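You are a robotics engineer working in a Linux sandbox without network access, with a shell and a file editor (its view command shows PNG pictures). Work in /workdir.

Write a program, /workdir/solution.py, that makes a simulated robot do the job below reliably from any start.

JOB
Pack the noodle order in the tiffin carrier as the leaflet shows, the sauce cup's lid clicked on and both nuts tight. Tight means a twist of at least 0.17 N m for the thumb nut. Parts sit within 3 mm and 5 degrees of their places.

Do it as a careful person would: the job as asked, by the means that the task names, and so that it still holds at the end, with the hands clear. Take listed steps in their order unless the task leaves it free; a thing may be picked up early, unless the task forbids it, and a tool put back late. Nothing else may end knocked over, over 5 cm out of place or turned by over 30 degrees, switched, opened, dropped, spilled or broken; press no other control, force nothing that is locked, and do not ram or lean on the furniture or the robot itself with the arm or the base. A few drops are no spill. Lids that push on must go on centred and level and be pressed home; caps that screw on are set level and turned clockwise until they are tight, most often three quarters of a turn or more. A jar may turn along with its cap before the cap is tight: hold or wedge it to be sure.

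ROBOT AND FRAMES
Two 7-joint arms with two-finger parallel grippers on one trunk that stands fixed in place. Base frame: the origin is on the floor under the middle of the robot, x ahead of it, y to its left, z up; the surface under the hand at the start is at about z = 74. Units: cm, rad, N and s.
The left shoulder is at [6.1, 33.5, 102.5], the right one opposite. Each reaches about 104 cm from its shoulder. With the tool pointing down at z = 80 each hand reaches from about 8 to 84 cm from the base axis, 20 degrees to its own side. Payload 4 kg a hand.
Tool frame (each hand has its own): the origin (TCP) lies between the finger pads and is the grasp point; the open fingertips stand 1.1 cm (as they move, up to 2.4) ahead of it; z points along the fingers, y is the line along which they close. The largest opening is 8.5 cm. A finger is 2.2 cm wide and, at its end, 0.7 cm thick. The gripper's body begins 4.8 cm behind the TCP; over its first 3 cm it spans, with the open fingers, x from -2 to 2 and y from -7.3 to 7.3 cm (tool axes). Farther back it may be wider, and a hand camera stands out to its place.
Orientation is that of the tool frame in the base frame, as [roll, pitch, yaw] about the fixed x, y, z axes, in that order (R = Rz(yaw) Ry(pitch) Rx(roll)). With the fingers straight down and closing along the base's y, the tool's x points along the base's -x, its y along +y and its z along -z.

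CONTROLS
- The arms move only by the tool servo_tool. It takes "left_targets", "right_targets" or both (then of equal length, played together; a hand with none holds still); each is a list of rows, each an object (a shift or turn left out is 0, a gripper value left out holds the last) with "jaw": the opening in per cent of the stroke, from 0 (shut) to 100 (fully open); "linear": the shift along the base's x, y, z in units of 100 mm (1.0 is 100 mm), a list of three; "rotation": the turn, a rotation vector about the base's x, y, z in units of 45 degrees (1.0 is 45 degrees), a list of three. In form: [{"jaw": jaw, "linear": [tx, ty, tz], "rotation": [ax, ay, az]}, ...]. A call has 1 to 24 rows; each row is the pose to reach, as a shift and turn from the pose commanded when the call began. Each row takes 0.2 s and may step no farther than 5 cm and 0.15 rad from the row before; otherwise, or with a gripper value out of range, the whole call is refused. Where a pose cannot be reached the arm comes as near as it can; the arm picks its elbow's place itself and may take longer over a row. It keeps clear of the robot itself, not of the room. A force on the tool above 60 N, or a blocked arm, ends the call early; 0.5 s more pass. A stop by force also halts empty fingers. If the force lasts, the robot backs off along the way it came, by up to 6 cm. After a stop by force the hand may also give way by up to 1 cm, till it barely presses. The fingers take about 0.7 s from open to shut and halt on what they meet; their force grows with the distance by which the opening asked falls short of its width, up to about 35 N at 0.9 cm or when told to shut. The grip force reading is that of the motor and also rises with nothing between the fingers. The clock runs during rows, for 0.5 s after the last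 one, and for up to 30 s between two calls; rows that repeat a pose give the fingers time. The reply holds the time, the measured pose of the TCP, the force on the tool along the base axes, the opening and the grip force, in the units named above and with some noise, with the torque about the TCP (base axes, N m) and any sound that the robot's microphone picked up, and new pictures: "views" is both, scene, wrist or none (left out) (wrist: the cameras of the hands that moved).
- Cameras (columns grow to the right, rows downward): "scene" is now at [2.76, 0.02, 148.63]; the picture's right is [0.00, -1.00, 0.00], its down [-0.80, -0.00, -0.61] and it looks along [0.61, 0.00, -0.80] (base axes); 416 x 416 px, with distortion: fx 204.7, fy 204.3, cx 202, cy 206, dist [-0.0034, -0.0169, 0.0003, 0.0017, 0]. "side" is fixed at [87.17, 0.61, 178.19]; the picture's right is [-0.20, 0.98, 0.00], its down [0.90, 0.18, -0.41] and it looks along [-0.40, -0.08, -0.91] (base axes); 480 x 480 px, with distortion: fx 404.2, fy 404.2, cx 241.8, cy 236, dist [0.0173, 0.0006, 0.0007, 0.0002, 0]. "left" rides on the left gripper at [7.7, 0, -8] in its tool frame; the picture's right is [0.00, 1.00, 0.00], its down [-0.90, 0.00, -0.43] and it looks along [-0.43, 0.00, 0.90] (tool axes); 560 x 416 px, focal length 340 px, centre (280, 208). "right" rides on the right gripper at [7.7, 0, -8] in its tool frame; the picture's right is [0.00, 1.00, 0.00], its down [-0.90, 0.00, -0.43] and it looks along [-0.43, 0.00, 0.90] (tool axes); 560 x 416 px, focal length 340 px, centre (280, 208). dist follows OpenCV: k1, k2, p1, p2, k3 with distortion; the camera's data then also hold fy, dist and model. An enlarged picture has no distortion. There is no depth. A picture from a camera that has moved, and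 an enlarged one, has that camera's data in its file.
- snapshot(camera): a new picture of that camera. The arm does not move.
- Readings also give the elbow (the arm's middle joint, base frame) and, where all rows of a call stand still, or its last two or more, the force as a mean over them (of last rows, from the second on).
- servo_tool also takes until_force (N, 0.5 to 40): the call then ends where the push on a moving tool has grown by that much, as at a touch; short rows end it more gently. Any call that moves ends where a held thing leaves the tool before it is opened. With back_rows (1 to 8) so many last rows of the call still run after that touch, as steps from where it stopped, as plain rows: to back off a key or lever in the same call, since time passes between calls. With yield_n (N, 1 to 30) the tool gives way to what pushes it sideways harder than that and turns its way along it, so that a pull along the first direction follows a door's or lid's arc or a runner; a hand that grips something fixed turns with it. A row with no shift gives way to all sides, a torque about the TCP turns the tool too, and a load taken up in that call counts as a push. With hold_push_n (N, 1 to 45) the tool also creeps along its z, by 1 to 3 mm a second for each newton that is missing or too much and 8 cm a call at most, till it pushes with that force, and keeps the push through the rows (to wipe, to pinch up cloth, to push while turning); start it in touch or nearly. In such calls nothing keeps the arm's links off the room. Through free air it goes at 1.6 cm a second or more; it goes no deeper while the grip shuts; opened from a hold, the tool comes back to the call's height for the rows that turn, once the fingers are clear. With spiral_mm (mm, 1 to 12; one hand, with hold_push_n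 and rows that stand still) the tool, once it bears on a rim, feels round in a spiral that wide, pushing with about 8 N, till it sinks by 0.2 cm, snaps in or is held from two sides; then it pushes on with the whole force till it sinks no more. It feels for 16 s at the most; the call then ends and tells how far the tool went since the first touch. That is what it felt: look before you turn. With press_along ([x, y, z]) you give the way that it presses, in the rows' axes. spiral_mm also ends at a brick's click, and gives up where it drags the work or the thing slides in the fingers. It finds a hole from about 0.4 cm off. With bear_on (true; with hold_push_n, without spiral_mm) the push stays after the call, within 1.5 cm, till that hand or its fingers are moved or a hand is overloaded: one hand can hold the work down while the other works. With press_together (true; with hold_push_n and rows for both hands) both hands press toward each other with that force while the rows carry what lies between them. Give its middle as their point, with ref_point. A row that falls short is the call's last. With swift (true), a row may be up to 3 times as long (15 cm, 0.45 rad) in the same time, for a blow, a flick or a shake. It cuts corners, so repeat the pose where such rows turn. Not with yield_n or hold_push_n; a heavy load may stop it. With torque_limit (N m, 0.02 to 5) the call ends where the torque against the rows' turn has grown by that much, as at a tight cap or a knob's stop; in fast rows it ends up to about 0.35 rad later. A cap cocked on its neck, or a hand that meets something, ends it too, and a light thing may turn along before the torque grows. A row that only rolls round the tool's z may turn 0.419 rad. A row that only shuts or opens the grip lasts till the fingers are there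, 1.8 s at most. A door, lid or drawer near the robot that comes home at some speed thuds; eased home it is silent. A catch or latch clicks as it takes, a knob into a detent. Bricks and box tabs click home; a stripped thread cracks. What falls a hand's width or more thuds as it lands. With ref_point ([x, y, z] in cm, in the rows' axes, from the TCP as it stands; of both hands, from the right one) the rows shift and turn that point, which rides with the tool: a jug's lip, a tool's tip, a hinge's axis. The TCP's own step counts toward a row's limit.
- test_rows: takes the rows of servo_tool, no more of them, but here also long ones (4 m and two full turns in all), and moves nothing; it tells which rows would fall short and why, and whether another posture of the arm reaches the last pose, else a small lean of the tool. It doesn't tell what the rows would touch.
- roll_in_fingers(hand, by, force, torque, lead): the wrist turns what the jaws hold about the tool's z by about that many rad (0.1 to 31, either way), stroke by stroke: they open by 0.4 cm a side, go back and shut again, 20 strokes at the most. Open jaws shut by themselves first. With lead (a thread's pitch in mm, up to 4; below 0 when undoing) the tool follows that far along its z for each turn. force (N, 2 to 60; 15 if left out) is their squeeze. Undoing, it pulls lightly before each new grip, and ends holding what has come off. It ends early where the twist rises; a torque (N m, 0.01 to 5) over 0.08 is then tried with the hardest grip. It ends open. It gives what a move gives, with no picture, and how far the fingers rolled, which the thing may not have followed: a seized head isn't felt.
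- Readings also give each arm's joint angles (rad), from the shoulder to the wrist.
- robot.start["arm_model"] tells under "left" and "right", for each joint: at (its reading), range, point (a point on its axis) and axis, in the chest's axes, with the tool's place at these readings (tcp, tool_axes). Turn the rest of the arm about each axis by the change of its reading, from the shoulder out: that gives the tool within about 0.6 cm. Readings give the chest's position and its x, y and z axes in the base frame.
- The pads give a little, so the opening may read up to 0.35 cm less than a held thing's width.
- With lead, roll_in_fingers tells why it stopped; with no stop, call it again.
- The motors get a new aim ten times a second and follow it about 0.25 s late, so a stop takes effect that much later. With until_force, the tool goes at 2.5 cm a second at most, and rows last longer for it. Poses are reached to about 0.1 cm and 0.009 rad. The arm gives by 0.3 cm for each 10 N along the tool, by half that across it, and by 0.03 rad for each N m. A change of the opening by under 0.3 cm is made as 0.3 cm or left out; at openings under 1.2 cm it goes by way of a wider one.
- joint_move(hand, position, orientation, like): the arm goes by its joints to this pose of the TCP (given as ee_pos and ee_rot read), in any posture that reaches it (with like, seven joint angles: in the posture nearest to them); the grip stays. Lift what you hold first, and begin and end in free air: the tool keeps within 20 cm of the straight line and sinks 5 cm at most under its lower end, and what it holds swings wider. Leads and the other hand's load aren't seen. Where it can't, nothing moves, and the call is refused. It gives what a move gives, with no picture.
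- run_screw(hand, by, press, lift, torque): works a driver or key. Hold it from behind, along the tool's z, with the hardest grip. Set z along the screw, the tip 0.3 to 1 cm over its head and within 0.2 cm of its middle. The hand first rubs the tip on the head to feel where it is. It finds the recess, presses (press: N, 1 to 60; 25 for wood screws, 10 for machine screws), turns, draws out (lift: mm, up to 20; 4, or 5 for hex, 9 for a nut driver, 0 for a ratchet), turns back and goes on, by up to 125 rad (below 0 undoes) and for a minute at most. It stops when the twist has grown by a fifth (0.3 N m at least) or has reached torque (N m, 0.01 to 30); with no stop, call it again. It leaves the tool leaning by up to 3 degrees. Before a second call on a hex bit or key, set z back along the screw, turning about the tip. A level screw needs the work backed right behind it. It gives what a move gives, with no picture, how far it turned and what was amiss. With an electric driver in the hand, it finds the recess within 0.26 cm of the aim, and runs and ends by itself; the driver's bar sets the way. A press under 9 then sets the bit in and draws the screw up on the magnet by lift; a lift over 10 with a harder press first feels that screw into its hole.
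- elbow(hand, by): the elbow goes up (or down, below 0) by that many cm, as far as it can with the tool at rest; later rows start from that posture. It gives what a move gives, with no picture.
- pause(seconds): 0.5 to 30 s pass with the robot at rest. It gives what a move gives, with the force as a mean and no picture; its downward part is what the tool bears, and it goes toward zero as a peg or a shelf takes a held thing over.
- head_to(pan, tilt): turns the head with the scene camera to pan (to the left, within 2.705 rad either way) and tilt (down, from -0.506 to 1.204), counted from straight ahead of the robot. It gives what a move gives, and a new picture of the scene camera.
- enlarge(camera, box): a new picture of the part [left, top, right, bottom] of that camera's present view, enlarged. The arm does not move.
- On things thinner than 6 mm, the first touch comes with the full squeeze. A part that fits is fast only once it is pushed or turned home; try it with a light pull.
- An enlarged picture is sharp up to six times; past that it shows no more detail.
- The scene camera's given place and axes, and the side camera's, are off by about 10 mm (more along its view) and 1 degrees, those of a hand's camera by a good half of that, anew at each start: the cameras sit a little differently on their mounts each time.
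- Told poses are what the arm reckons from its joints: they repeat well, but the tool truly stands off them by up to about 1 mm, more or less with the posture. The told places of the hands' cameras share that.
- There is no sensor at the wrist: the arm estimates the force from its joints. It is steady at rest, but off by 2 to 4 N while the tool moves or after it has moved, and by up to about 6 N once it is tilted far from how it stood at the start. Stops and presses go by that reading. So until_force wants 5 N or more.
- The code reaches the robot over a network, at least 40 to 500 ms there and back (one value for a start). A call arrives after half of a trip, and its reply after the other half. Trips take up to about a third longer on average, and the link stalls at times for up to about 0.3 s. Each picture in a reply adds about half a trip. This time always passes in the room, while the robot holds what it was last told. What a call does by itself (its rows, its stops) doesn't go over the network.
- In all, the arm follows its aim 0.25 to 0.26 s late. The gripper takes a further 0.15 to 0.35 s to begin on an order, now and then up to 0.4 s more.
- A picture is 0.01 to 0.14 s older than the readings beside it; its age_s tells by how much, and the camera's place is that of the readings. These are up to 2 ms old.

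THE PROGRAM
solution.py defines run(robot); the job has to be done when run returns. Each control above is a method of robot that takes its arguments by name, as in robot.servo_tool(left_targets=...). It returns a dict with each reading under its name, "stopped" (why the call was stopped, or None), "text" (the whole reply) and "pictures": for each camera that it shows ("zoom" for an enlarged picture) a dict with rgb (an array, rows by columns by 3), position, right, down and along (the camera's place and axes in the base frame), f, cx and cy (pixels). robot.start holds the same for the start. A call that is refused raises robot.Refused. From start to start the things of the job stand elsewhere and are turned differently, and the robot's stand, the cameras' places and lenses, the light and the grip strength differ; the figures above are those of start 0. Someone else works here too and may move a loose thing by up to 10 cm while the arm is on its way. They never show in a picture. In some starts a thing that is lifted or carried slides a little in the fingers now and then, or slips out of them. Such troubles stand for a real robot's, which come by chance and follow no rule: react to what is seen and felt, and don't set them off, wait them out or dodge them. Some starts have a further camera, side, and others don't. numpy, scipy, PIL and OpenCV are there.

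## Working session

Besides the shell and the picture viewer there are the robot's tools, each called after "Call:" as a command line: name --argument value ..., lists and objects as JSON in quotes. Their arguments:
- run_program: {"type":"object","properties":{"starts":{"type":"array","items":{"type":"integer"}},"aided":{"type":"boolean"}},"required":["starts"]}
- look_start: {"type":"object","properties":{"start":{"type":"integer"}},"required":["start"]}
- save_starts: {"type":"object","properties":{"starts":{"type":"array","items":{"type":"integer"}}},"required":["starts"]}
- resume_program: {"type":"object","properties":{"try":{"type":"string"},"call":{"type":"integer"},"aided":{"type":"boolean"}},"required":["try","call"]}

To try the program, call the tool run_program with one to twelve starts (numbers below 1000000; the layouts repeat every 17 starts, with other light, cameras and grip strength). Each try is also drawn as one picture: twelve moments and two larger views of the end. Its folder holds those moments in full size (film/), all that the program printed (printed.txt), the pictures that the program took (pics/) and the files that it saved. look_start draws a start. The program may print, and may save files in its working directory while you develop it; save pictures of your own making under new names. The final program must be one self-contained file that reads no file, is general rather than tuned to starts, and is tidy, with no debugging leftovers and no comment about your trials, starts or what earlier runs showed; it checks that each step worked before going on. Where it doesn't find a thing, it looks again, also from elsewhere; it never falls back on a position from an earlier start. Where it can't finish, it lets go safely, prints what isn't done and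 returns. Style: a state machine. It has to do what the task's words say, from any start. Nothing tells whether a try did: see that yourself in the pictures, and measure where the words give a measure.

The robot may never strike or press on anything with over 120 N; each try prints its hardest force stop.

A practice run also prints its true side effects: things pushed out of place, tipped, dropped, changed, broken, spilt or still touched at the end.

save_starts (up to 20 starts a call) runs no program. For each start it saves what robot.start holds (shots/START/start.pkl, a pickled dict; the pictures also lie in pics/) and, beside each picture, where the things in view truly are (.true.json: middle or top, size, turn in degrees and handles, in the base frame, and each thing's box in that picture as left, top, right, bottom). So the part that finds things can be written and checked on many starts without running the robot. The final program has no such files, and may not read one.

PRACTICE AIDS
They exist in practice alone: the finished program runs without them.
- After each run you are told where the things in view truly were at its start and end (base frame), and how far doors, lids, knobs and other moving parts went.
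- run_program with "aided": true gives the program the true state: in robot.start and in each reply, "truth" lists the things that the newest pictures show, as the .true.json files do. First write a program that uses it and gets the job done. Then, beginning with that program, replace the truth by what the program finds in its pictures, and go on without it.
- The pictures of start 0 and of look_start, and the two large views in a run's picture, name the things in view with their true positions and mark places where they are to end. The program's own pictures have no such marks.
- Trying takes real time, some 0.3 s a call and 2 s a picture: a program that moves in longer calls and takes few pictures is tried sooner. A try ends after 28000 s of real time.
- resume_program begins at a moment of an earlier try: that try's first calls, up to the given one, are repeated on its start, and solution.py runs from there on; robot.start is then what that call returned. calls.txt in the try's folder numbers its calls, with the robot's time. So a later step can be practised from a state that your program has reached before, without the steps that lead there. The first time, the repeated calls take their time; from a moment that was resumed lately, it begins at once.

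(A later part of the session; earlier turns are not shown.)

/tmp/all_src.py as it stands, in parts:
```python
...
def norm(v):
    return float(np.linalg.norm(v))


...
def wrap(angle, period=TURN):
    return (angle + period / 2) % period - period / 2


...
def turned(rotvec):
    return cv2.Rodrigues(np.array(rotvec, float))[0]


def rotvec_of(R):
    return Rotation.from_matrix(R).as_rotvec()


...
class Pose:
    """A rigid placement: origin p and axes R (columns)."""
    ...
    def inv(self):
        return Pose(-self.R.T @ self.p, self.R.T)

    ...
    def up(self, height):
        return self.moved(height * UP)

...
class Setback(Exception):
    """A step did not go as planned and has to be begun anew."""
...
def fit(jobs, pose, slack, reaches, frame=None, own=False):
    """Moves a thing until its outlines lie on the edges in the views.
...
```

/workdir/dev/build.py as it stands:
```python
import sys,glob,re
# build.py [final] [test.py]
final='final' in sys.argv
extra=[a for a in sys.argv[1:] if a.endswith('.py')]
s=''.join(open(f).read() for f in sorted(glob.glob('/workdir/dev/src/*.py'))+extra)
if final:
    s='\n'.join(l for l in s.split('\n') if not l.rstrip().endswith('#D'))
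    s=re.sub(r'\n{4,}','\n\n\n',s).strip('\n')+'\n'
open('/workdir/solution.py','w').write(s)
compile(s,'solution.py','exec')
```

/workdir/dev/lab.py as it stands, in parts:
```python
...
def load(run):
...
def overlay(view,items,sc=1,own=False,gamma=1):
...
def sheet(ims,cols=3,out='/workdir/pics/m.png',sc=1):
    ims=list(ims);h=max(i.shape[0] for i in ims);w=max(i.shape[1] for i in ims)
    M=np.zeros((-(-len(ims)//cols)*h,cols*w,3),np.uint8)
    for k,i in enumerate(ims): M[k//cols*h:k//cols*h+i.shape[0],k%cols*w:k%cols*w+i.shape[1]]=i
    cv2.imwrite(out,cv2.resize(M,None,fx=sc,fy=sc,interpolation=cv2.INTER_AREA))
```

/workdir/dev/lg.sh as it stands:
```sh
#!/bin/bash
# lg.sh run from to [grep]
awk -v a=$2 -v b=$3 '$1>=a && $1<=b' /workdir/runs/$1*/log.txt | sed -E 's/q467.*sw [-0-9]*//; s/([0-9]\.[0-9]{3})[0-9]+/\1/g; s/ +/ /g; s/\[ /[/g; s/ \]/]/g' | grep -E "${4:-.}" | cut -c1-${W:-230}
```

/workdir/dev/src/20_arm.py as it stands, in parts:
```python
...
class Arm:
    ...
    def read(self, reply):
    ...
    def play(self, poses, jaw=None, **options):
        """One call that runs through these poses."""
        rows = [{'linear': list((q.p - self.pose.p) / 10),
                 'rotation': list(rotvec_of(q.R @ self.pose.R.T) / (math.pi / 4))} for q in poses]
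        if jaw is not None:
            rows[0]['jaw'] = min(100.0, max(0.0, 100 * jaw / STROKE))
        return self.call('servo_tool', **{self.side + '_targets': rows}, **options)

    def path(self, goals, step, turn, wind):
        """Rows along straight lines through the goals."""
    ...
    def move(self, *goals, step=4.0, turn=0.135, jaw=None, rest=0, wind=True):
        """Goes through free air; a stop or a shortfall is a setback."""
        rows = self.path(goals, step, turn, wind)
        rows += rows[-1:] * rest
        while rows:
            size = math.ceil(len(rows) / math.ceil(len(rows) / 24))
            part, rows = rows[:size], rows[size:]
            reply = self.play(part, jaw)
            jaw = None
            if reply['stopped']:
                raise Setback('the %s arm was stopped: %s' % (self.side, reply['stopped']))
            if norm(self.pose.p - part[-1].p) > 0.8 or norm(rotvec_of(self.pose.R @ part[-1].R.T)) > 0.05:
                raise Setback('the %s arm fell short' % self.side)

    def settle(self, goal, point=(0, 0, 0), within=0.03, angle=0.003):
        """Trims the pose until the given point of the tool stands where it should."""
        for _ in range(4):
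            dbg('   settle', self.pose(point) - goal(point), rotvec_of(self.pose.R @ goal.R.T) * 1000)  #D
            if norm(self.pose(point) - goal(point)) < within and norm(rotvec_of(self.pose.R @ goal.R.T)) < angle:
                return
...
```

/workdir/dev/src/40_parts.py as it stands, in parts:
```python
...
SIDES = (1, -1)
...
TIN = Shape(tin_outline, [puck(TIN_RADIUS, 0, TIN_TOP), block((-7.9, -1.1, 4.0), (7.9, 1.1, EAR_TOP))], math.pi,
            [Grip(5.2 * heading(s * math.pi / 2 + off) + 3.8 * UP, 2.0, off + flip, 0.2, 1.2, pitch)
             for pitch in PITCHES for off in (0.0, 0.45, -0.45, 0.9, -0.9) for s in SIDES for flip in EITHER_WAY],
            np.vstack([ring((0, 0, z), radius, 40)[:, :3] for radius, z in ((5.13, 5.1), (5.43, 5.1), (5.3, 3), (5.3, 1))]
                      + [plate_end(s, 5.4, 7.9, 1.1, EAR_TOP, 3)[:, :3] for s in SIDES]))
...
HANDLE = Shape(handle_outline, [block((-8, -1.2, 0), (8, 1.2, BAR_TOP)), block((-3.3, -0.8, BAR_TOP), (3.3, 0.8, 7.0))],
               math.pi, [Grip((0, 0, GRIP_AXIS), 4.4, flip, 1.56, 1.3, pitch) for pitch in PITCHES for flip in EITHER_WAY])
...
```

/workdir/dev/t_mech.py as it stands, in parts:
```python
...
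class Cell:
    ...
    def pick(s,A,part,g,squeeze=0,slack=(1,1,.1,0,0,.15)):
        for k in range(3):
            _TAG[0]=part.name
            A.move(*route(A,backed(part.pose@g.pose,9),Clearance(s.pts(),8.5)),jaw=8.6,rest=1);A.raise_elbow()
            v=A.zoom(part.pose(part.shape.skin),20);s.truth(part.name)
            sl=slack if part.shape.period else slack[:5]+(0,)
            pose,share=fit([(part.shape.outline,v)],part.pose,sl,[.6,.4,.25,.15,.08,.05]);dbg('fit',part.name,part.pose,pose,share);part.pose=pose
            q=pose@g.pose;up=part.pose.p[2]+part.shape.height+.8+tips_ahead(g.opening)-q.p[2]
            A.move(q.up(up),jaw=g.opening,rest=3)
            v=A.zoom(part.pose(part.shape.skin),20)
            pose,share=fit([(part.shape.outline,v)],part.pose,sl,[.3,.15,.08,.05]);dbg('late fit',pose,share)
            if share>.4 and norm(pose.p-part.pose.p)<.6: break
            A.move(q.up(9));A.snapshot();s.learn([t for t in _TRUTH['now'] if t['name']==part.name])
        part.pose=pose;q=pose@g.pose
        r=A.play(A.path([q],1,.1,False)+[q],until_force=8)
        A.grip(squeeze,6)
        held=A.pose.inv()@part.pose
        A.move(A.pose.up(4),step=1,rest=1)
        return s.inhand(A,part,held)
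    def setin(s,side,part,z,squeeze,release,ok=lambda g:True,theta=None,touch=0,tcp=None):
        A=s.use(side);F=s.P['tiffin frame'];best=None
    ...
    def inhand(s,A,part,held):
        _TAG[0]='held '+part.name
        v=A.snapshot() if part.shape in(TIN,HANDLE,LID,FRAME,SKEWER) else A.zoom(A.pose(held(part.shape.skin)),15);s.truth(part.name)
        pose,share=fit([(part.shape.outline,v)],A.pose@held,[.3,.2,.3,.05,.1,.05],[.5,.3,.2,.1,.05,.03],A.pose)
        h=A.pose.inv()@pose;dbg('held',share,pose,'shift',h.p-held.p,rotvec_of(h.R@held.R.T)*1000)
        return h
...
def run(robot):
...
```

```bash
cd /workdir; cut -c1-230 runs/015_start1/log.txt | sed -n 1,400p | awk '$1>=60' | head -130
```

```text
  60  108.2    TRUTH green tin [61.9, -5.2, 90.7] 86.0 0 [88.1, 93.4]
  60  108.2 held 0.8 <61.77 -5.19 88.20 yaw 86.7 tilt 0.2> shift [-0.01  0.01  0.  ] [-1.76 -1.75 -1.39]
  60  108.2   off [-0.    0.04 13.47] [ 2.24  2.14 -1.07]
  61  114.7 l servo [56.65 -4.99 79.27] yaw 85.8 lean [-0.19 -1.05] F [ 1.16 -0.12  1.55] Tz 0.20 op 0.48 19.9 q467 1.06 1.16 0.63 sw -35 
  61  114.7 seat at 0.9949930491676895
  62  115.8 l pause [56.66 -4.98 79.26] yaw 85.8 lean [-0.08 -1.06] F [ 1.18 -0.22  1.58] Tz 0.19 op 0.48 20.0 q467 1.06 1.16 0.63 sw -35 
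  63  115.8    TRUTH green tin [61.9, -5.3, 77.6] 86.0 2 [74.6, 80.6]
  63  115.8 held 0.7142857142857143 <61.68 -5.20 75.02 yaw 88.3 tilt 1.4> shift [-0.1   0.12 -0.04] [-17.93 -17.59 -31.44]
  64  118.5 l servo [56.66 -4.98 79.27] yaw 85.8 lean [-0.08 -1.06] F [ 1.83  0.8  -1.55] Tz 0.18 op 2.59 0.0 q467 1.06 1.16 0.63 sw -35 
  65  120.4 l servo [56.71 -4.91 97.81] yaw 85.8 lean [-0.18 -0.88] F [ 1.6 -1.2 -0.7] Tz -0.18 op 2.59 0.1 q467 0.76 1.57 0.76 sw -36 
  66  120.4    TRUTH tiffin frame [61.9, -5.2, 83.6] -94.0 0 [74.0, 93.3]
  66  120.4    TRUTH green tin [61.9, -5.3, 77.4] 86.0 0 [74.8, 80.0]
  66  120.4 plan meatball skewer -0.44044709022136885
  67  124.1 l servo [37.03 12.2  86.15] yaw 82.9 lean [0.01 0.09] F [ 1.1 -1.8 -0.8] Tz -0.08 op 8.51 0.0 q467 2.00 0.81 0.56 sw -24 
  68  125.8 l elbow [37.07 12.11 86.13] yaw 82.9 lean [0.01 0.09] F [ 2.  -1.5 -1.5] Tz -0.07 op 8.51 0.0 q467 2.01 0.72 0.92 sw -9 
  69  125.8    TRUTH meatball skewer [37.1, 12.1, 75.3] -79.0 0 [74.0, 76.6]
  69  125.8 fit meatball skewer <37.10 12.10 74.00 yaw -79.0 tilt 0.0> <37.11 11.95 74.02 yaw -78.6 tilt 0.0> 0.3855421686746988
  70  127.5 l servo [37.08 11.98 79.58] yaw 82.9 lean [0.01 0.09] F [ 0.73 -1.7  -0.14] Tz 0.07 op 4.51 0.1 q467 2.07 0.52 0.84 sw -9 
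  71  127.5 late fit <37.04 12.01 74.08 yaw -77.9 tilt 0.0> 0.44871794871794873
  72  129.2 l servo [37.08 11.97 77.35] yaw 83.4 lean [0.01 0.09] F [ 0.9  0.2 -0.9] Tz 0.04 op 4.51 0.1 q467 2.08 0.45 0.82 sw -8 
  73  131.4 l servo [37.08 11.97 77.37] yaw 83.9 lean [0.02 0.15] F [ 0.59 -0.44 -0.71] Tz 0.08 op 2.59 9.3 q467 2.08 0.45 0.81 sw -8 
  74  133.0 l servo [37.11 11.99 81.39] yaw 83.8 lean [-0.12 -0.08] F [ 1.9 -0.9 -3.2] Tz -0.09 op 2.59 9.5 q467 2.06 0.57 0.84 sw -9 
  75  133.0    TRUTH meatball skewer [37.1, 12.1, 79.3] -79.0 0 [78.0, 80.6]
  75  133.0 held 0.8214285714285714 <37.12 11.99 78.23 yaw -79.0 tilt 2.0> shift [ 0.02 -0.04 -0.12] [ -0.49 -37.15  16.92]
  76  136.9 l servo [61.87 -5.06 97.61] yaw 69.5 lean [-1.75  1.06] F [ 1.49 -0.18 -0.03] Tz 0.11 op 2.59 9.5 q467 0.34 1.74 1.30 sw -16 
  77  139.2 l servo [61.83 -5.13 82.89] yaw 69.4 lean [-2.11  0.57] F [ 0.5 -0.5 -0.7] Tz -0.03 op 2.59 9.4 q467 0.77 1.29 1.26 sw -14 
  79  140.4 l pause [61.82 -5.14 82.88] yaw 69.4 lean [-2.11  0.57] F [ 0.48 -0.4  -0.61] Tz -0.03 op 2.59 9.6 q467 0.77 1.29 1.26 sw -14 
  80  142.8 l servo [61.82 -5.09 79.39] yaw 69.4 lean [-2.07  0.68] F [-0.25 -0.37 -0.35] Tz 0.12 op 2.59 9.1 q467 0.81 1.22 1.26 sw -14 
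  80  142.8 bottom at 2.227193261459817
  81  142.8    TRUTH meatball skewer [61.9, -5.0, 77.3] -94.0 2 [75.8, 78.8]
  82  144.8 l servo [61.83 -5.09 79.42] yaw 69.4 lean [-2.11  0.57] F [-0.5  -0.1  -0.06] Tz 0.12 op 3.28 0.0 q467 0.80 1.22 1.26 sw -14 
  83  146.4 l servo [61.85 -5.08 83.43] yaw 69.4 lean [-2.11  0.57] F [ 0.8  0.5 -1.7] Tz 0.00 op 3.28 0.1 q467 0.76 1.30 1.26 sw -15 
  84  146.4    TRUTH meatball skewer [61.8, -5.1, 76.8] -94.0 0 [75.5, 78.1]
  85  148.0 l servo [61.81 -5.06 97.05] yaw 69.4 lean [-2.11  0.57] F [ 2.1 -1.6 -1.3] Tz -0.17 op 3.28 0.1 q467 0.43 1.68 1.29 sw -16 
  86  148.0    TRUTH tiffin frame [61.9, -5.2, 83.6] -94.0 0 [74.0, 93.3]
  86  148.0    TRUTH meatball skewer [61.8, -5.1, 76.8] -94.0 0 [75.5, 78.1]
  87  153.5 l servo [ 40.03  39.99 107.9 ] yaw 69.1 lean [-0.03  0.23] F [ 0.6 -1.7 -0.6] Tz 0.04 op 8.51 0.0 q467 1.66 1.40 2.14 sw -0 
  87  153.5 plan yellow tin 6
  88  157.4 r servo [56.66 -4.89 97.59] yaw -93.4 lean [-0.27  0.22] F [ 0.7  0.2 -0.7] Tz 0.19 op 8.51 0.0 q467 1.03 1.56 0.56 sw 50 
  91  157.4    TRUTH tiffin frame [61.9, -5.2, 83.6] -94.0 0 [74.0, 93.3]
  91  157.4 rods <61.81 -5.20 74.00 yaw -93.4 tilt 0.0> <61.83 -5.23 74.00 yaw -93.1 tilt 0.0> 0.9583333333333334
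  92  161.1 r servo [ 61.42 -16.05  97.62] yaw 173.4 lean [-0.29  0.32] F [-0.1 -0.7  1.4] Tz -0.02 op 8.51 0.1 q467 1.04 1.47 -0.73 sw 34 
  93  164.5 r servo [ 65.09 -24.55  87.37] yaw 102.2 lean [-0.1  -0.06] F [ 0.7  0.4 -0.8] Tz 0.04 op 8.51 0.1 q467 1.15 1.20 -1.74 sw 22 
  94  164.5    TRUTH yellow tin [60.0, -25.6, 76.6] -78.0 0 [74.0, 79.2]
  94  164.5 fit yellow tin <60.00 -25.60 74.00 yaw -78.0 tilt 0.0> <60.02 -25.64 73.90 yaw -78.6 tilt 0.0> 0.9880239520958084
  95  166.2 r servo [ 65.06 -24.56  82.18] yaw 101.2 lean [-0.02  0.09] F [ 0.57 -1.18 -0.33] Tz 0.08 op 2.59 0.1 q467 1.20 1.08 -1.76 sw 21 
  96  166.2 late fit <59.97 -25.63 73.93 yaw -78.6 tilt 0.0> 0.9910714285714286
  97  168.6 r servo [ 65.13 -24.57  78.33] yaw 101.6 lean [-0.09 -0.11] F [ 1.9 -0.6  0.7] Tz -0.07 op 2.59 0.0 q467 1.23 1.00 -1.78 sw 21 
  98  170.9 r servo [ 65.13 -24.58  78.33] yaw 101.6 lean [-0.12 -0.  ] F [ 1.56 -1.    0.56] Tz -0.04 op 0.48 19.4 q467 1.23 1.01 -1.78 sw 21 
  99  172.5 r servo [ 65.08 -24.6   82.4 ] yaw 101.6 lean [-0.07 -0.22] F [ 1.9 -0.1 -1. ] Tz -0.14 op 0.48 19.5 q467 1.21 1.08 -1.76 sw 21 
 100  172.5    TRUTH yellow tin [60.0, -25.5, 80.6] -79.0 1 [77.9, 83.2]
 100  172.5 held 0.9466666666666667 <60.03 -25.56 77.96 yaw -79.0 tilt 0.8> shift [-0.06 -0.11  0.03] [ 8.68 -6.75  7.99]
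 101  176.2 r servo [ 61.45 -16.04 100.44] yaw 173.5 lean [ 0.17 -0.31] F [ 1.4 -0.8 -1.8] Tz 0.16 op 0.48 19.5 q467 0.98 1.52 -0.70 sw 34 
 102  179.7 r servo [56.55 -4.99 97.52] yaw -92.4 lean [ 0.38 -0.62] F [ 1.5 -1.3 -2.4] Tz 0.05 op 0.48 19.6 q467 1.07 1.52 0.57 sw 49 
 103  179.7    TRUTH yellow tin [61.7, -5.1, 95.8] 87.0 0 [93.1, 98.5]
 103  179.7 held 0.7464788732394366 <61.90 -5.36 92.98 yaw 85.9 tilt 1.8> shift [-0.1   0.16  0.17] [ -9.06 -27.78  19.57]
 105  181.1 r servo [56.63 -5.04 95.7 ] yaw -91.4 lean [2.12 0.04] F [ 0.5 -2.6 -1.8] Tz 0.10 op 0.48 19.8 q467 1.11 1.47 0.59 sw 49 
 105  181.1   off [ 0.05 -0.1   1.17] [ 2.12 -0.54 -0.25]
 106  182.4 r servo [56.48 -5.1  94.54] yaw -91.4 lean [2.12 0.04] F [ 1.33 -1.51 -2.44] Tz 0.24 op 0.48 19.8 q467 1.14 1.44 0.58 sw 49 
 107  182.4   off [-0.02  0.04  1.81] [ 2.12 -0.54 -0.25]
 108  184.2 r servo [56.49 -5.04 92.84] yaw -91.4 lean [ 2.4  -0.15] F [ 0.58 -0.6  -0.19] Tz -0.07 op 0.48 19.8 q467 1.18 1.39 0.56 sw 49 
 110  184.2    TRUTH yellow tin [61.6, -5.0, 91.2] 88.0 8 [87.5, 94.9]
 110  184.2 held 0.7571428571428571 <61.91 -4.96 88.33 yaw 87.4 tilt 6.0> shift [ 0.2   0.1  -0.07] [-16.96  97.51  -7.86]
 110  184.2   off [0.07 0.02 8.72] [-0.91 -5.64  0.63]
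 111  185.6 r servo [56.57 -5.08 92.55] yaw -91.3 lean [ 2.29 -0.08] F [ 0.2 -1.8 -1.2] Tz -0.06 op 0.48 19.8 q467 1.18 1.38 0.57 sw 49 stopped in row 2 (right hand): TOUCH
 111  185.6 seat at 13.954109318584216
 112  186.6 r pause [56.58 -5.05 92.61] yaw -91.3 lean [ 2.29 -0.14] F [ 0.07 -1.84 -1.21] Tz -0.06 op 0.48 19.4 q467 1.18 1.38 0.57 sw 49 
 113  186.6    TRUTH yellow tin [61.7, -5.1, 91.0] 88.0 11 [86.9, 95.1]
 113  186.6 held 0.2638888888888889 <62.02 -4.86 88.02 yaw 86.9 tilt 3.3> shift [0.31 0.11 0.01] [ 6.12 53.08  2.52]
 114  188.5 r servo [56.57 -5.08 92.61] yaw -91.3 lean [ 2.29 -0.14] F [ 0.89 -2.53 -1.17] Tz 0.00 op 2.59 0.1 q467 1.18 1.38 0.57 sw 48 
 115  189.6 r servo [56.51 -5.05 98.62] yaw -91.3 lean [ 2.4  -0.15] F [-0.2 -1.8 -0.6] Tz 0.10 op 2.59 0.1 q467 1.06 1.51 0.62 sw 48 
 116  189.6    TRUTH tiffin frame [61.8, -5.2, 83.6] -94.0 0 [74.0, 93.3]
 116  189.6    TRUTH yellow tin [61.4, -5.2, 88.7] 89.0 26 [82.8, 94.5]
 116  189.6 plan noodle nest 4
 117  194.1 r servo [51.07 -5.87 86.47] yaw -26.2 lean [-0.08  0.04] F [ 0.7 -1.7 -0.3] Tz 0.17 op 8.51 0.1 q467 1.46 1.33 1.43 sw 57 
 118  196.9 r elbow [51.1  -5.87 86.49] yaw -26.1 lean [-0.03  0.01] F [ 1.4 -1.5  0.2] Tz 0.02 op 8.51 0.0 q467 1.48 0.98 2.05 sw 7 
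 119  196.9    TRUTH noodle nest [51.1, -5.8, 75.9] -116.0 15 [73.6, 78.2]
 119  196.9 fit noodle nest <51.10 -5.80 74.45 yaw -116.0 tilt 0.0> <50.90 -5.92 74.45 yaw -116.0 tilt 0.0> 0.625
 120  198.6 r servo [50.91 -5.89 79.71] yaw -26.1 lean [-0.03  0.01] F [-0.24 -1.32 -0.6 ] Tz -0.04 op 7.23 0.1 q467 1.54 0.82 2.03 sw 7 
 121  198.6 late fit <50.83 -5.86 74.44 yaw -116.0 tilt 0.0> 0.5
 122  200.4 r servo [50.8  -5.91 77.45] yaw -25.6 lean [-0.08  0.04] F [ 0.8 -0.7  0.4] Tz -0.11 op 7.23 0.0 q467 1.56 0.76 2.05 sw 6 
 123  202.5 r servo [50.87 -5.91 77.5 ] yaw -25.6 lean [-0.13 -0.06] F [ 1.35 -1.64  2.  ] Tz -0.10 op 5.15 6.5 q467 1.56 0.77 2.05 sw 6 
 124  204.1 r servo [50.85 -5.86 81.45] yaw -25.7 lean [-0.02 -0.12] F [ 0.2 -1.7 -0.4] Tz -0.22 op 5.15 6.3 q467 1.53 0.85 2.05 sw 7 
 125  204.1    TRUTH noodle nest [50.9, -5.9, 79.8] -116.0 16 [77.5, 82.1]
 125  204.1 held 0.5 <50.81 -5.94 78.25 yaw -116.1 tilt 1.4> shift [-0.06 -0.12  0.15] [  5.93 -24.34  -0.21]
 126  207.0 r servo [61.87 -5.23 97.66] yaw -48.3 lean [-0.02  0.03] F [ 1.7  -0.93  0.26] Tz -0.09 op 5.15 6.4 q467 0.81 1.50 1.82 sw 5 
 127  208.9 r servo [62.34 -5.4  87.76] yaw -48.5 lean [ 0.34 -0.74] F [ 3.1 -4.3  9.2] Tz -0.19 op 5.15 6.5 q467 1.02 1.22 1.81 sw 5 
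```

```bash
cd /workdir/dev; cat > v1.py <<'E'
from lab import *
V=load('015_start1')
for v in V: print(v.call,v.tag,v.side,end=' | ')
sel=[v for v in V if v.call in (100,103,104,110)]
sheet([overlay(v,[]) for v in sel],2)
E
python3 v1.py
```

```text
7 pads right | 8 pads right | 10 pads right | 13 calib right | 15 calib right | 17 calib right | 20 calib right | 23 pads left | 24 pads left | 26 pads left | 29 calib left | 31 calib left | 33 calib left | 36 calib left | 39 rods left | 40 rods left | 41 rods left | 44 green tin left | 46 green tin left | 50 held green tin left | 53 held green tin left | 54 tip left | 57 tip left | 59 tip left | 60 held green tin left | 63 held green tin left | 66 after left | 69 meatball skewer left | 71 meatball skewer left | 75 held meatball skewer left | 78 over meatball skewer left | 81 over meatball skewer left | 84 over meatball skewer left | 86 over meatball skewer left | 89 rods right | 90 rods right | 91 rods right | 94 yellow tin right | 96 yellow tin right | 100 held yellow tin right | 103 held yellow tin right | 104 tip right | 107 tip right | 109 tip right | 110 held yellow tin right | 113 held yellow tin right | 116 after right | 119 noodle nest right | 121 noodle nest right | 125 held noodle nest right | 
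```

View /workdir/pics/m.png

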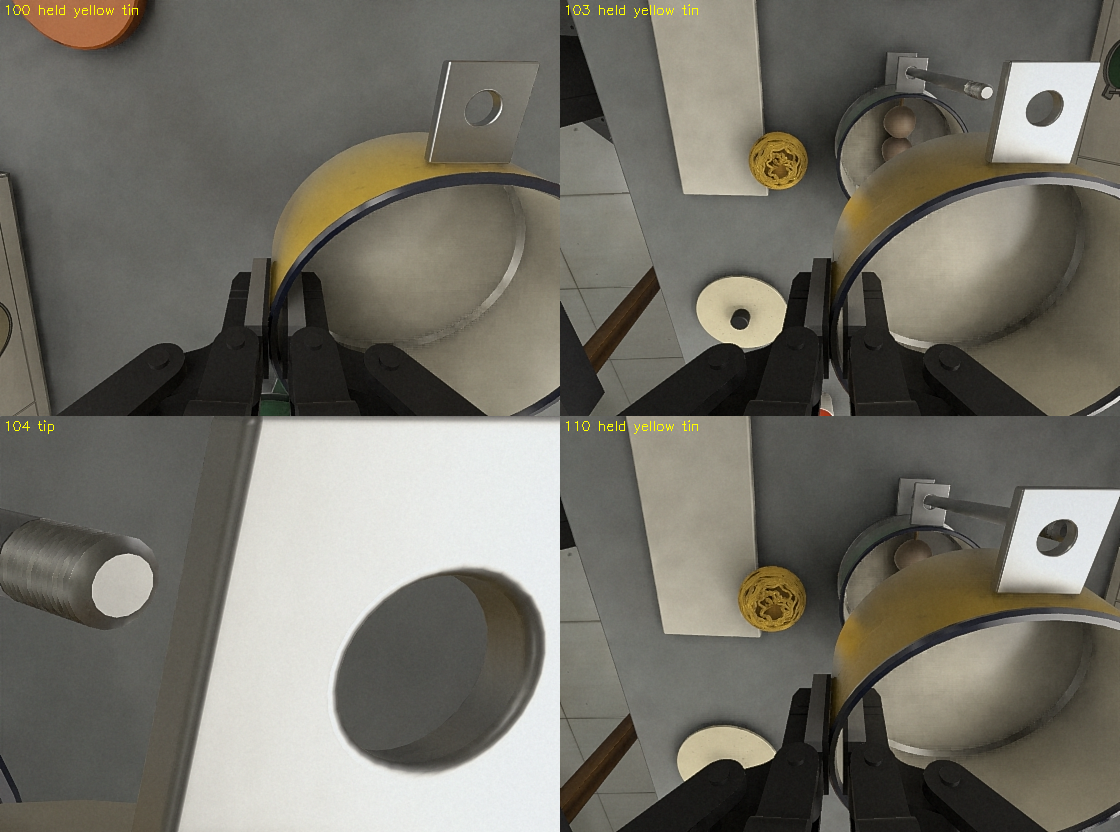

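```bash
cd /workdir/dev; cat > v1.py <<'E'
from lab import *
def nominal(v,side_y):
    # tin in tool axes as gripped
    g=[g for g in TIN.grips if g.pitch==0 and abs(wrap(g.yaw,math.pi))<.01]
    h=[g.pose.inv() for g in g]
    return [x for x in h if np.sign(x.p[1])==side_y][0]
for run in('013_start1','014_start1','015_start1'):
    V=load(run)
    for v in V:
        if v.tag.startswith('held') and 'tin' in v.tag:
            best=None
            for sy in SIDES:
                h=nominal(v,sy)
                p,s=fit([(tin_outline,v)],v.tool@h,[.3,.2,.3,.05,.1,.05],[.5,.3,.2,.1,.05,.03],v.tool)
                if best is None or s>best[0]: best=(s,v.tool.inv()@p,h)
            s,p,h=best
            print(run[:3],v.call,v.tag,v.side[0],'%.2f'%s,p.p,(rotvec_of(p.R@h.R.T)*1000).round(0))
print(h.p)
V=load('015_start1');v=[v for v in V if v.call==103][0];v0=[v for v in V if v.call==100][0];z=[v for v in V if v.call==104][0]
h=nominal(v,1)
p0,s=fit([(tin_outline,v0)],v0.tool@h,[.3,.2,.3,.05,.1,.05],[.5,.3,.2,.1,.05,.03],v0.tool);h0=v0.tool.inv()@p0
sheet([overlay(v0,[(tin_outline,p0)],3)[100:900,750:],overlay(v,[(tin_outline,v.tool@h0)],3)[100:900,750:],overlay(z,[(tin_outline,v.tool@h0)],1.6)],2,sc=.8)
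E
python3 v1.py
```

```text
013 51 held green tin l 0.12 [0.119 5.221 4.481] [ 2. 28.  5.]
013 54 held green tin l 0.12 [ 0.103 -5.074  4.622] [-17.  -1.  10.]
013 61 held green tin l 0.10 [0.268 5.292 4.352] [-5. 46.  4.]
013 64 held green tin l 0.16 [ 0.14  -5.367  4.199] [21.  1.  4.]
014 50 held green tin l 0.89 [-0.088 -5.174  4.448] [-6. -5. -5.]
014 53 held green tin l 0.77 [-0.055 -5.056  4.366] [-17.  -3. -18.]
014 60 held green tin l 0.80 [-0.072 -5.053  4.368] [-17.  -5. -20.]
014 63 held green tin l 0.71 [-0.182 -5.295  4.559] [ -8. -40. -30.]
014 100 held yellow tin r 0.99 [0.022 5.165 4.42 ] [ 5.  7. -2.]
014 103 held yellow tin r 0.83 [-0.016  5.166  4.446] [4. 6. 3.]
014 110 held yellow tin r 0.82 [-0.173  5.344  4.647] [ -2. -31.  24.]
014 113 held yellow tin r 0.75 [-0.179  5.335  4.634] [ -2. -31.  25.]
014 152 held red tin l 0.96 [-0.032  5.148  4.459] [ 9. -4. -4.]
014 155 held red tin l 0.79 [-0.043  5.139  4.474] [ 6. -2. 10.]
014 162 held red tin l 0.86 [-0.077  5.088  4.453] [13. -8.  5.]
014 165 held red tin l 0.84 [-0.179  5.211  4.447] [ -7. -46.   3.]
015 50 held green tin l 0.91 [-0.083 -5.173  4.444] [-7. -4.  0.]
015 53 held green tin l 0.79 [-0.045 -5.064  4.371] [-16.  -1. -12.]
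015 60 held green tin l 0.75 [-0.145 -5.342  4.602] [ -1. -34. -17.]
015 63 held green tin l 0.74 [-0.12  -5.288  4.511] [ -7. -10. -21.]
015 100 held yellow tin r 0.93 [-0.081  5.156  4.425] [ 9. -9. 10.]
015 103 held yellow tin r 0.75 [-0.181  5.325  4.603] [ -2. -36.  29.]
015 110 held yellow tin r 0.61 [-0.1    4.981  4.34 ] [25. 37. 19.]
015 113 held yellow tin r 0.38 [0.417 5.106 4.256] [  3.  75. -40.]
[0.   5.2  4.44]
```

View /workdir/pics/m.png

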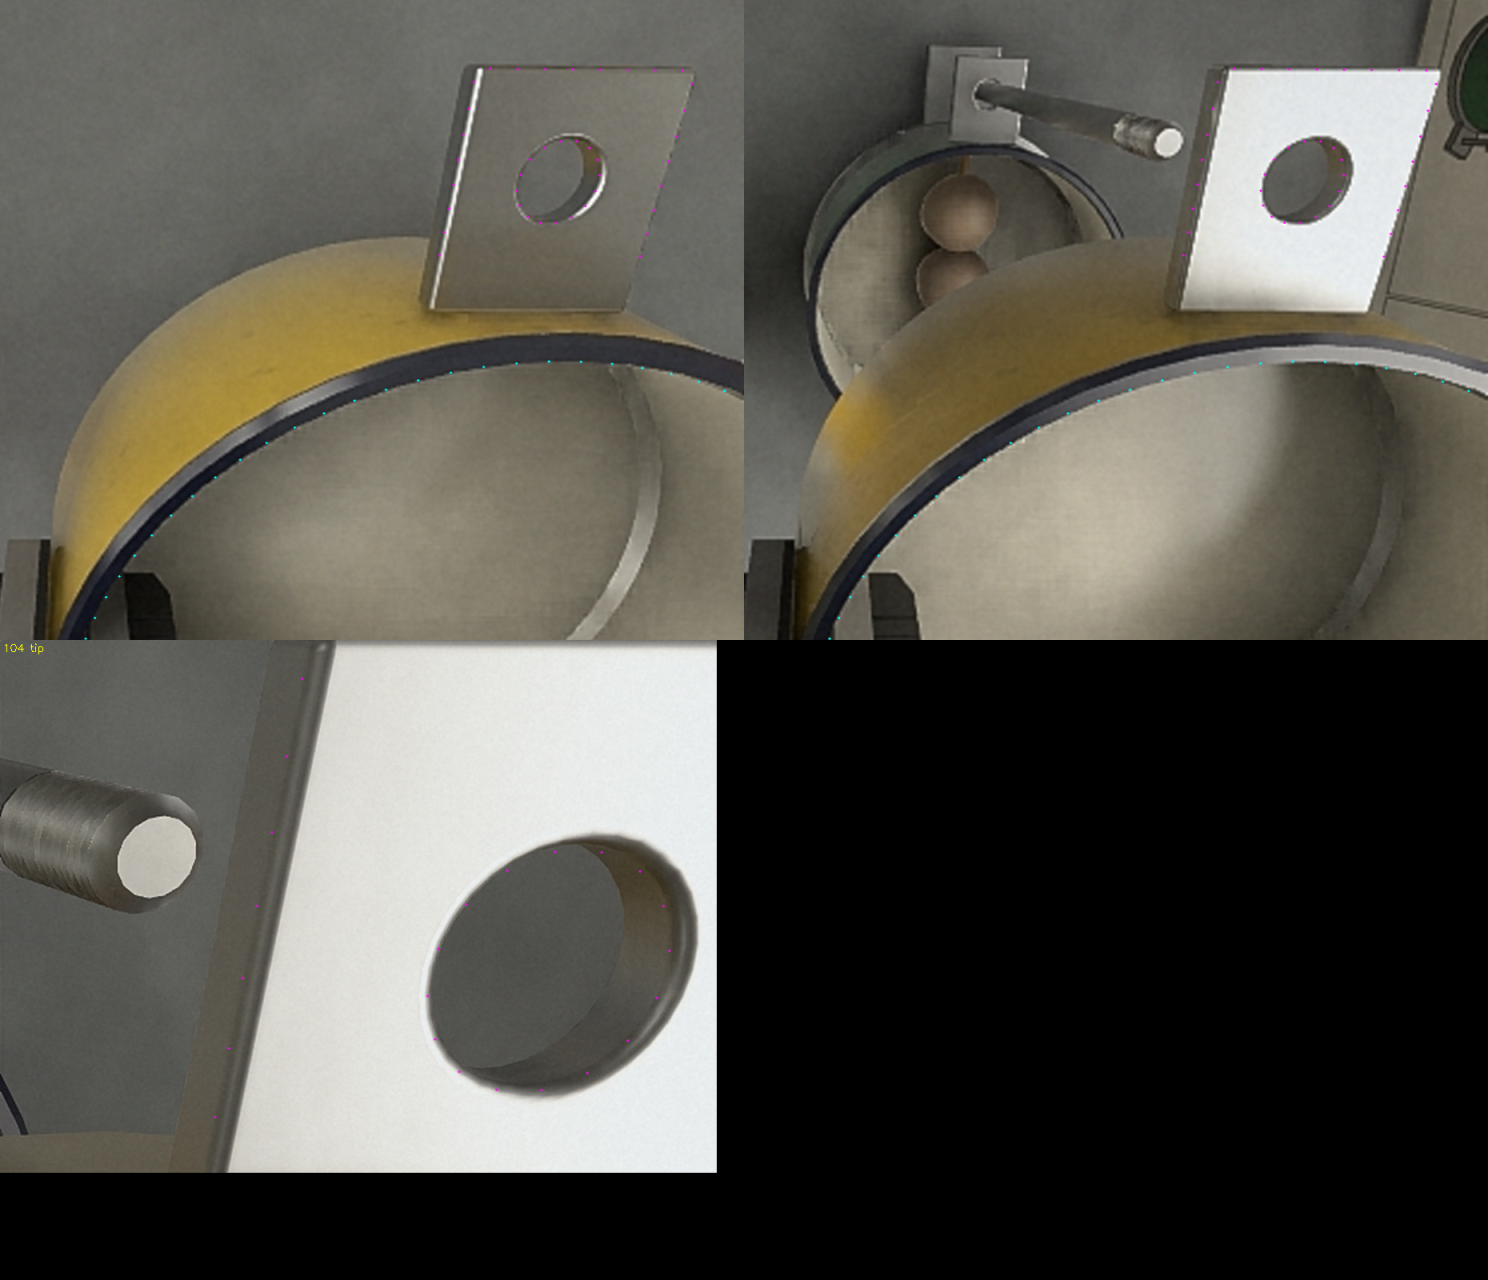

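```bash
cd /workdir
python3 - <<'E'
import re
p='/workdir/dev/t_mech.py';s=open(p).read()
s=s.replace("""[.3,.2,.3,.05,.1,.05],[.5,.3,.2,.1,.05,.03],A.pose)""","""[.03,.02,.03,.003,.005,.006] if part.shape is TIN else [.3,.05,.2,.03,.03,.01] if part.shape is HANDLE else [.3,.1,.1,.02,.02,.05],[.1,.05,.03] if part.shape is TIN else [.3,.2,.1,.05,.03],A.pose)""")
s=s.replace("""        held=A.pose.inv()@part.pose
        A.move(A.pose.up(4)""","""        held=A.pose.inv()@part.pose
        if part.shape is TIN:
            sy=np.sign(held.p[1]);held=Pose([0,sy*5.16,held.p[2]],turned([sy*.007,0,0])@held.R)
        A.move(A.pose.up(4)""")
open(p,'w').write(s)
p='/workdir/dev/src/20_arm.py';s=open(p).read()
s=s.replace("""            jaw = None
            if reply['stopped']:
                raise Setback('the %s arm was stopped: %s' % (self.side, reply['stopped']))
            if norm(self.pose.p - part[-1].p) > 0.8 or norm(rotvec_of(self.pose.R @ part[-1].R.T)) > 0.05:
                raise Setback('the %s arm fell short' % self.side)
""","""            jaw = None
            if not reply['stopped'] and not self.stands_at(part[-1]):
                reply = self.play(self.path(part[-1:], min(step, 2.0), turn, False))
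            if reply['stopped']:
                raise Setback('the %s arm was stopped: %s' % (self.side, reply['stopped']))
            if not self.stands_at(part[-1]):
                raise Setback('the %s arm fell short' % self.side)

    def stands_at(self, goal):
        return norm(self.pose.p - goal.p) < 0.6 and norm(rotvec_of(self.pose.R @ goal.R.T)) < 0.04
""")
open(p,'w').write(s)
E
python3 dev/build.py dev/t_mech.py
```

```text
(no output)
```

Call:
run_program --starts '[1]' --aided true

```text
start 1: the program crashed; ended at 384 s after 241 calls; force stops 0; side effects: none; picture: runs/016_start1/film.png
truly, at the start (base frame, cm): tiffin frame middle [61.9, -5.2, 83.6], turned -93.0 degrees; green tin middle [43.9, 29.0, 76.6], turned -113.0 degrees; yellow tin middle [60.0, -25.6, 76.6], turned -78.0 degrees; red tin middle [62.5, 15.4, 76.6], turned -64.0 degrees; meatball skewer middle [37.1, 12.1, 75.3], turned -79.0 degrees; noodle nest middle [51.1, -5.8, 75.9], turned -116.0 degrees; chilli sauce cup middle [52.0, -41.4, 75.4], turned -110.0 degrees; tiffin lid middle [44.4, -24.6, 75.2], turned 158.0 degrees; carrying handle middle [65.4, 33.6, 77.5], turned 31.0 degrees; cup lid middle [75.4, -33.5, 74.5], turned 173.0 degrees; thumb nut middle [76.4, -41.6, 74.7], turned 109.0 degrees; thumb nut middle [67.8, -37.7, 74.7], turned -28.0 degrees; serving board middle [45.8, 0.5, 74.4], turned -94.0 degrees
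truly, at the end (base frame, cm): tiffin frame middle [61.9, -5.2, 83.6], turned -93.0 degrees; green tin middle [61.9, -5.2, 77.4], turned 86.0 degrees; yellow tin middle [61.8, -5.1, 82.2], turned 87.0 degrees; red tin middle [61.8, -5.1, 87.0], turned 87.0 degrees; meatball skewer middle [61.9, -5.1, 76.8], turned -95.0 degrees; noodle nest middle [62.2, -5.2, 81.7], turned -141.0 degrees; chilli sauce cup middle [61.8, -5.1, 86.5], turned -122.0 degrees; tiffin lid middle [61.8, -5.0, 90.2], turned 161.0 degrees; carrying handle middle [65.4, 33.6, 77.5], turned 31.0 degrees; cup lid middle [61.8, -5.1, 87.7], turned 177.0 degrees; thumb nut middle [76.4, -41.6, 74.7], turned 109.0 degrees; thumb nut middle [67.8, -37.7, 74.7], turned -28.0 degrees; serving board middle [45.8, 0.5, 74.4], turned -94.0 degrees; leaflet middle [88.3, -2.5, 87.3], turned -88.0 degrees; handle board middle [28.7, -69.3, 81.3], turned -90.0 degrees; table number middle [23.7, -69.3, 79.3], turned -90.0 degrees
Traceback (most recent call last):
  File "solution.py", line 981, in run
    C.thread('left',P['carrying handle'],Z(3)+.8,BAR_TOP)
    ~~~~~~~~^^^^^^^^^^^^^^^^^^^^^^^^^^^^^^^^^^^^^^^^^^^^^
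  File "solution.py", line 947, in thread
    s.rods(A,q)
    ~~~~~~^^^^^
  File "solution.py", line 936, in rods
    A.move(*route(A,q,Clearance(s.pts(),8.5)),jaw=8.6,rest=1)
    ~~~~~~^^^^^^^^^^^^^^^^^^^^^^^^^^^^^^^^^^^^^^^^^^^^^^^^^^^
  File "solution.py", line 274, in move
    raise Setback('the %s arm fell short' % self.side)
<run_path>.Setback: the left arm fell short
```

```bash
cd /workdir; W=200 dev/lg.sh 016 180 245
```

```text
 181 295.8 r pause [61.84 -5.22 91.86] yaw -63.3 lean [0.06 0.13] F [1.65 -0.58 -0.17] Tz -0.11 op 4.8 3.4 
 182 298.4 r servo [61.79 -5.2 88.23] yaw -63.3 lean [0.06 0.13] F [2.2 -1.37 -1.22] Tz -0.05 op 4.8 4.0 
 182 298.4 bottom at 11.020
 183 298.4 TRUTH chilli sauce cup [61.7, -5.1, 86.5] -122.0 0 [85.1, 87.9]
 184 300.4 r servo [61.78 -5.2 88.22] yaw -63.3 lean [0.06 0.13] F [2.19 -1.37 -0.75] Tz -0.05 op 5.92 0.0 
 185 302.0 r servo [61.74 -5.24 92.24] yaw -63.3 lean [0.06 0.13] F [0.5 -1.6 1.5] Tz -0.17 op 5.92 0.0 
 186 302.0 TRUTH chilli sauce cup [61.7, -5.1, 86.5] -122.0 0 [85.1, 87.9]
 187 303.3 r servo [61.75 -5.2 97.] yaw -63.3 lean [0.06 0.13] F [-0.1 -1.1 -0.6] Tz -0.12 op 5.92 0.0 
 188 303.3 TRUTH tiffin frame [61.9, -5.2, 83.6] -93.0 0 [74.0, 93.3]
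 188 303.3 TRUTH chilli sauce cup [61.7, -5.1, 86.5] -122.0 0 [85.1, 87.9]
 188 303.3 plan cup lid 4
 189 307.9 r servo [75.41 -33.52 85.15] yaw -67.0 lean [0.07 0.13] F [0.5 -1.05 -0.47] Tz 0.14 op 8.51 0.0 
 190 307.9 TRUTH cup lid [75.4, -33.5, 74.5] 173.0 0 [74.0, 75.0]
 190 307.9 fit cup lid <75.40 -33.50 74.00 yaw 173.0 tilt 0.0> <75.38 -33.60 73.93 yaw 173.0 tilt 0.0> 1.0
 191 309.6 r servo [75.41 -33.6 77.16] yaw -67.0 lean [0.01 -0.02] F [1.3 -0.98 -0.5] Tz 0.02 op 7.52 0.0 
 192 309.6 late fit <75.40 -33.57 73.95 yaw 173.0 tilt 0.0> 1.0
 193 310.9 r servo [75.4 -33.5 76.07] yaw -67.0 lean [0.01 -0.02] F [0.9 -0.3 1.3] Tz -0.08 op 7.52 0.1 
 194 317.4 r servo [75.4 -33.51 76.16] yaw -67.0 lean [0.01 -0.02] F [-0.19 -1.13 1.32] Tz -0.01 op 5.47 5.3 
 195 319.0 r servo [75.34 -33.55 80.13] yaw -67.0 lean [0.01 -0.02] F [-0.1 -1.6 -1.4] Tz 0.22 op 5.47 5.4 
 196 319.0 TRUTH cup lid [75.4, -33.5, 78.5] 173.0 0 [78.0, 79.0]
 196 319.0 held 1.0 <75.36 -33.63 77.92 yaw 173.0 tilt 0.6> shift [-0.02 0.01 -0.] [4.32 -8.61 -0.3]
 197 323.3 r servo [61.82 -5.12 96.73] yaw -63.1 lean [-0.01 -0.24] F [0. -0.42 0.39] Tz -0.01 op 5.47 5.1 
 198 324.4 r servo [61.79 -5.18 93.04] yaw -63.1 lean [0.06 0.26] F [1.3 -0.2 0.] Tz 0.07 op 5.47 5.2 
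 200 325.6 r pause [61.79 -5.18 93.07] yaw -63.1 lean [0.06 0.26] F [1.38 -0.18 -0.09] Tz 0.07 op 5.47 4.6 
 201 328.1 r servo [61.8 -5.13 89.46] yaw -63.1 lean [0.06 0.26] F [0.11 -1.8 1.58] Tz -0.07 op 5.47 5.4 
 201 328.1 bottom at 13.252
 202 328.1 TRUTH cup lid [61.8, -5.1, 87.8] 177.0 0 [87.3, 88.3]
 203 330.2 r servo [61.79 -5.14 89.42] yaw -63.1 lean [0.06 0.26] F [0.66 -0.24 0.34] Tz -0.16 op 6.27 0.1 
 204 331.7 r servo [61.78 -5.17 93.49] yaw -63.1 lean [0.11 0.16] F [0. -1.5 0.7] Tz 0.05 op 6.27 0.1 
 205 331.7 TRUTH cup lid [61.8, -5.1, 87.8] 177.0 0 [87.3, 88.3]
 206 334.2 r servo [61.78 -5.16 93.4] yaw -63.1 lean [0.11 0.16] F [0.44 -1.27 0.56] Tz 0.10 op 0.0 17.9 
 207 335.6 r servo [61.8 -5.15 91.37] yaw -63.1 lean [0.06 0.26] F [0.5 -0.6 -0.5] Tz 0.13 op 0.0 18.1 
 208 337.8 r servo [61.87 -5.15 90.69] yaw -63.1 lean [0.06 0.13] F [0.4 -0.7 1.1] Tz 0.04 op 0.0 12.6 stopped in row 8 (right hand): TOUCH
 209 338.8 r pause [61.87 -5.14 90.69] yaw -63.1 lean [0.06 0.13] F [0.55 -0.7 0.97] Tz 0.04 op 0.0 12.0 
 210 338.8 TRUTH chilli sauce cup [61.8, -5.1, 86.5] -122.0 0 [85.1, 87.9]
 210 338.8 TRUTH cup lid [61.8, -5.1, 87.8] 177.0 0 [87.3, 88.3]
 211 340.5 r servo [61.87 -5.15 90.69] yaw -63.1 lean [0.3 -0.08] F [1.3 -1.4 2.6] Tz 0.06 op 0.0 12.6 stopped in row 5 (right hand): TOUCH
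 212 341.5 r pause [61.83 -5.13 90.68] yaw -63.1 lean [-0.04 0.08] F [0.13 -1.69 2.42] Tz 0.08 op 0.0 12.0 
 213 341.5 TRUTH chilli sauce cup [61.8, -5.1, 86.5] -122.0 0 [85.1, 87.9]
 213 341.5 TRUTH cup lid [61.8, -5.1, 87.8] 177.0 0 [87.3, 88.3]
 214 343.3 r servo [61.9 -5.15 90.58] yaw -63.1 lean [0.14 -0.03] F [1.4 -0.2 -0.2] Tz 0.11 op 0.0 17.6 heard: snap | stopped in row 5 (right hand): TOUCH
 215 344.3 r pause [61.78 -5.13 90.59] yaw -63.1 lean [0.2 -0.13] F [1.29 -0.22 -0.42] Tz 0.14 op 0.0 17.7 
 216 344.3 TRUTH chilli sauce cup [61.8, -5.1, 86.5] -122.0 0 [85.1, 87.9]
 216 344.3 TRUTH cup lid [61.8, -5.1, 87.7] 177.0 0 [87.2, 88.2]
 217 345.6 r servo [61.82 -5.21 97.08] yaw -63.1 lean [0.14 -0.03] F [1.3 -0.7 -0.7] Tz -0.01 op 0.0 17.6 
 218 345.6 TRUTH tiffin frame [61.9, -5.2, 83.6] -93.0 0 [74.0, 93.3]
 218 345.6 TRUTH cup lid [61.8, -5.1, 87.7] 177.0 0 [87.2, 88.2]
 218 345.6 plan tiffin lid 4
 219 349.7 r servo [44.36 -24.57 86.51] yaw -67.2 lean [-0.02 0.34] F [0.1 -1.4 1.6] Tz -0.12 op 8.51 0.1 
 220 349.7 TRUTH tiffin lid [44.4, -24.6, 75.2] 158.0 0 [74.0, 76.4]
 220 349.7 fit tiffin lid <44.40 -24.60 74.00 yaw 158.0 tilt 0.0> <44.42 -24.72 73.97 yaw 158.0 tilt 0.0> 0.875
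 221 351.3 r servo [44.43 -24.71 79.43] yaw -67.1 lean [-0.11 -0.02] F [1.13 0.21 -1.08] Tz 0.20 op 4.19 0.0 
 222 351.3 late fit <44.42 -24.75 74.02 yaw 158.0 tilt 0.0> 0.813
 223 352.9 r servo [44.47 -24.74 77.53] yaw -66.6 lean [-0.09 -0.08] F [0.6 0.2 0.1] Tz 0.03 op 4.19 0.1 
 224 355.3 r servo [44.48 -24.74 77.54] yaw -66.6 lean [-0.09 -0.08] F [0.71 0.29 0.18] Tz 0.01 op 2.03 22.2 
 225 356.8 r servo [44.48 -24.77 81.53] yaw -66.6 lean [-0.09 -0.08] F [-0.8 -1.1 -1.9] Tz -0.11 op 2.03 22.0 
 226 356.8 TRUTH tiffin lid [44.4, -24.6, 79.2] 158.0 0 [78.0, 80.4]
 226 356.8 held 0.807 <44.47 -24.78 77.97 yaw 158.0 tilt 0.8> shift [-0.01 0.05 0.04] [-6.88 -11.79 0.16]
 227 360.3 r servo [61.81 -5.17 98.02] yaw -63.3 lean [0.16 0.06] F [-0.7 -0.8 -1.7] Tz -0.03 op 2.03 21.9 
 228 361.3 r servo [61.82 -5.26 96.36] yaw -63.3 lean [0.16 0.06] F [1.6 -1.4 -0.9] Tz -0.01 op 2.03 21.6 
 230 362.4 r pause [61.83 -5.26 96.33] yaw -63.3 lean [0.16 0.06] F [1.68 -1.4 -1.01] Tz -0.01 op 2.03 21.6 
 231 365.2 r servo [61.84 -5.19 92.54] yaw -63.3 lean [0.16 0.06] F [1.48 -0.87 4.25] Tz 0.16 op 2.03 21.8 
 231 365.2 bottom at 14.976
 232 365.2 TRUTH tiffin lid [61.8, -5.0, 90.2] 161.0 0 [89.0, 91.4]
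 233 367.6 r servo [61.84 -5.18 92.54] yaw -63.3 lean [0.16 0.06] F [2.05 -0.3 0.33] Tz 0.15 op 4.0 0.1 
 234 369.2 r servo [61.84 -5.17 96.25] yaw -63.3 lean [0.16 0.06] F [0.4 -0.5 0.6] Tz -0.07 op 4.0 0.1 
 235 369.2 TRUTH tiffin lid [61.8, -5.0, 90.2] 161.0 0 [89.0, 91.4]
 236 370.2 r servo [61.82 -5.15 96.97] yaw -63.3 lean [0.16 0.06] F [-0.3 -1.3 0.5] Tz 0.08 op 4.0 0.2 
 237 370.2 TRUTH tiffin frame [61.9, -5.2, 83.6] -93.0 0 [74.0, 93.3]
 237 370.2 TRUTH tiffin lid [61.8, -5.0, 90.2] 161.0 0 [89.0, 91.4]
 238 375.3 r servo [40.01 -40.11 107.99] yaw -63.0 lean [-0.14 -0.11] F [0. 1. 0.9] Tz 0.08 op 8.51 0.0 
 238 375.3 plan carrying handle -1.555
 239 379.3 l servo [42.39 18.56 107.89] yaw 173.3 lean [0.37 0.36] F [-0.1 -1.5 -1.7] Tz -0.07 op 8.51 0.0 
 240 383.2 l servo [60.84 -4.57 102.72] yaw 86.9 lean [-0.21 0.33] F [1.7 -0.9 -1.3] Tz 0.16 op 8.51 0.1 left hand out of reach, approached as far as the arm can: row 15 (row 15: joint 4 at its end (1
 241 384.0 l servo [60.99 -4.61 102.52] yaw 86.9 lean [-0.22 0.22] F [0.5 -1.1 -1.] Tz 0.11 op 8.51 0.1 left hand out of reach, approached as far as the arm can: row 1 (row 1: joint 4 at its end (1 is
```

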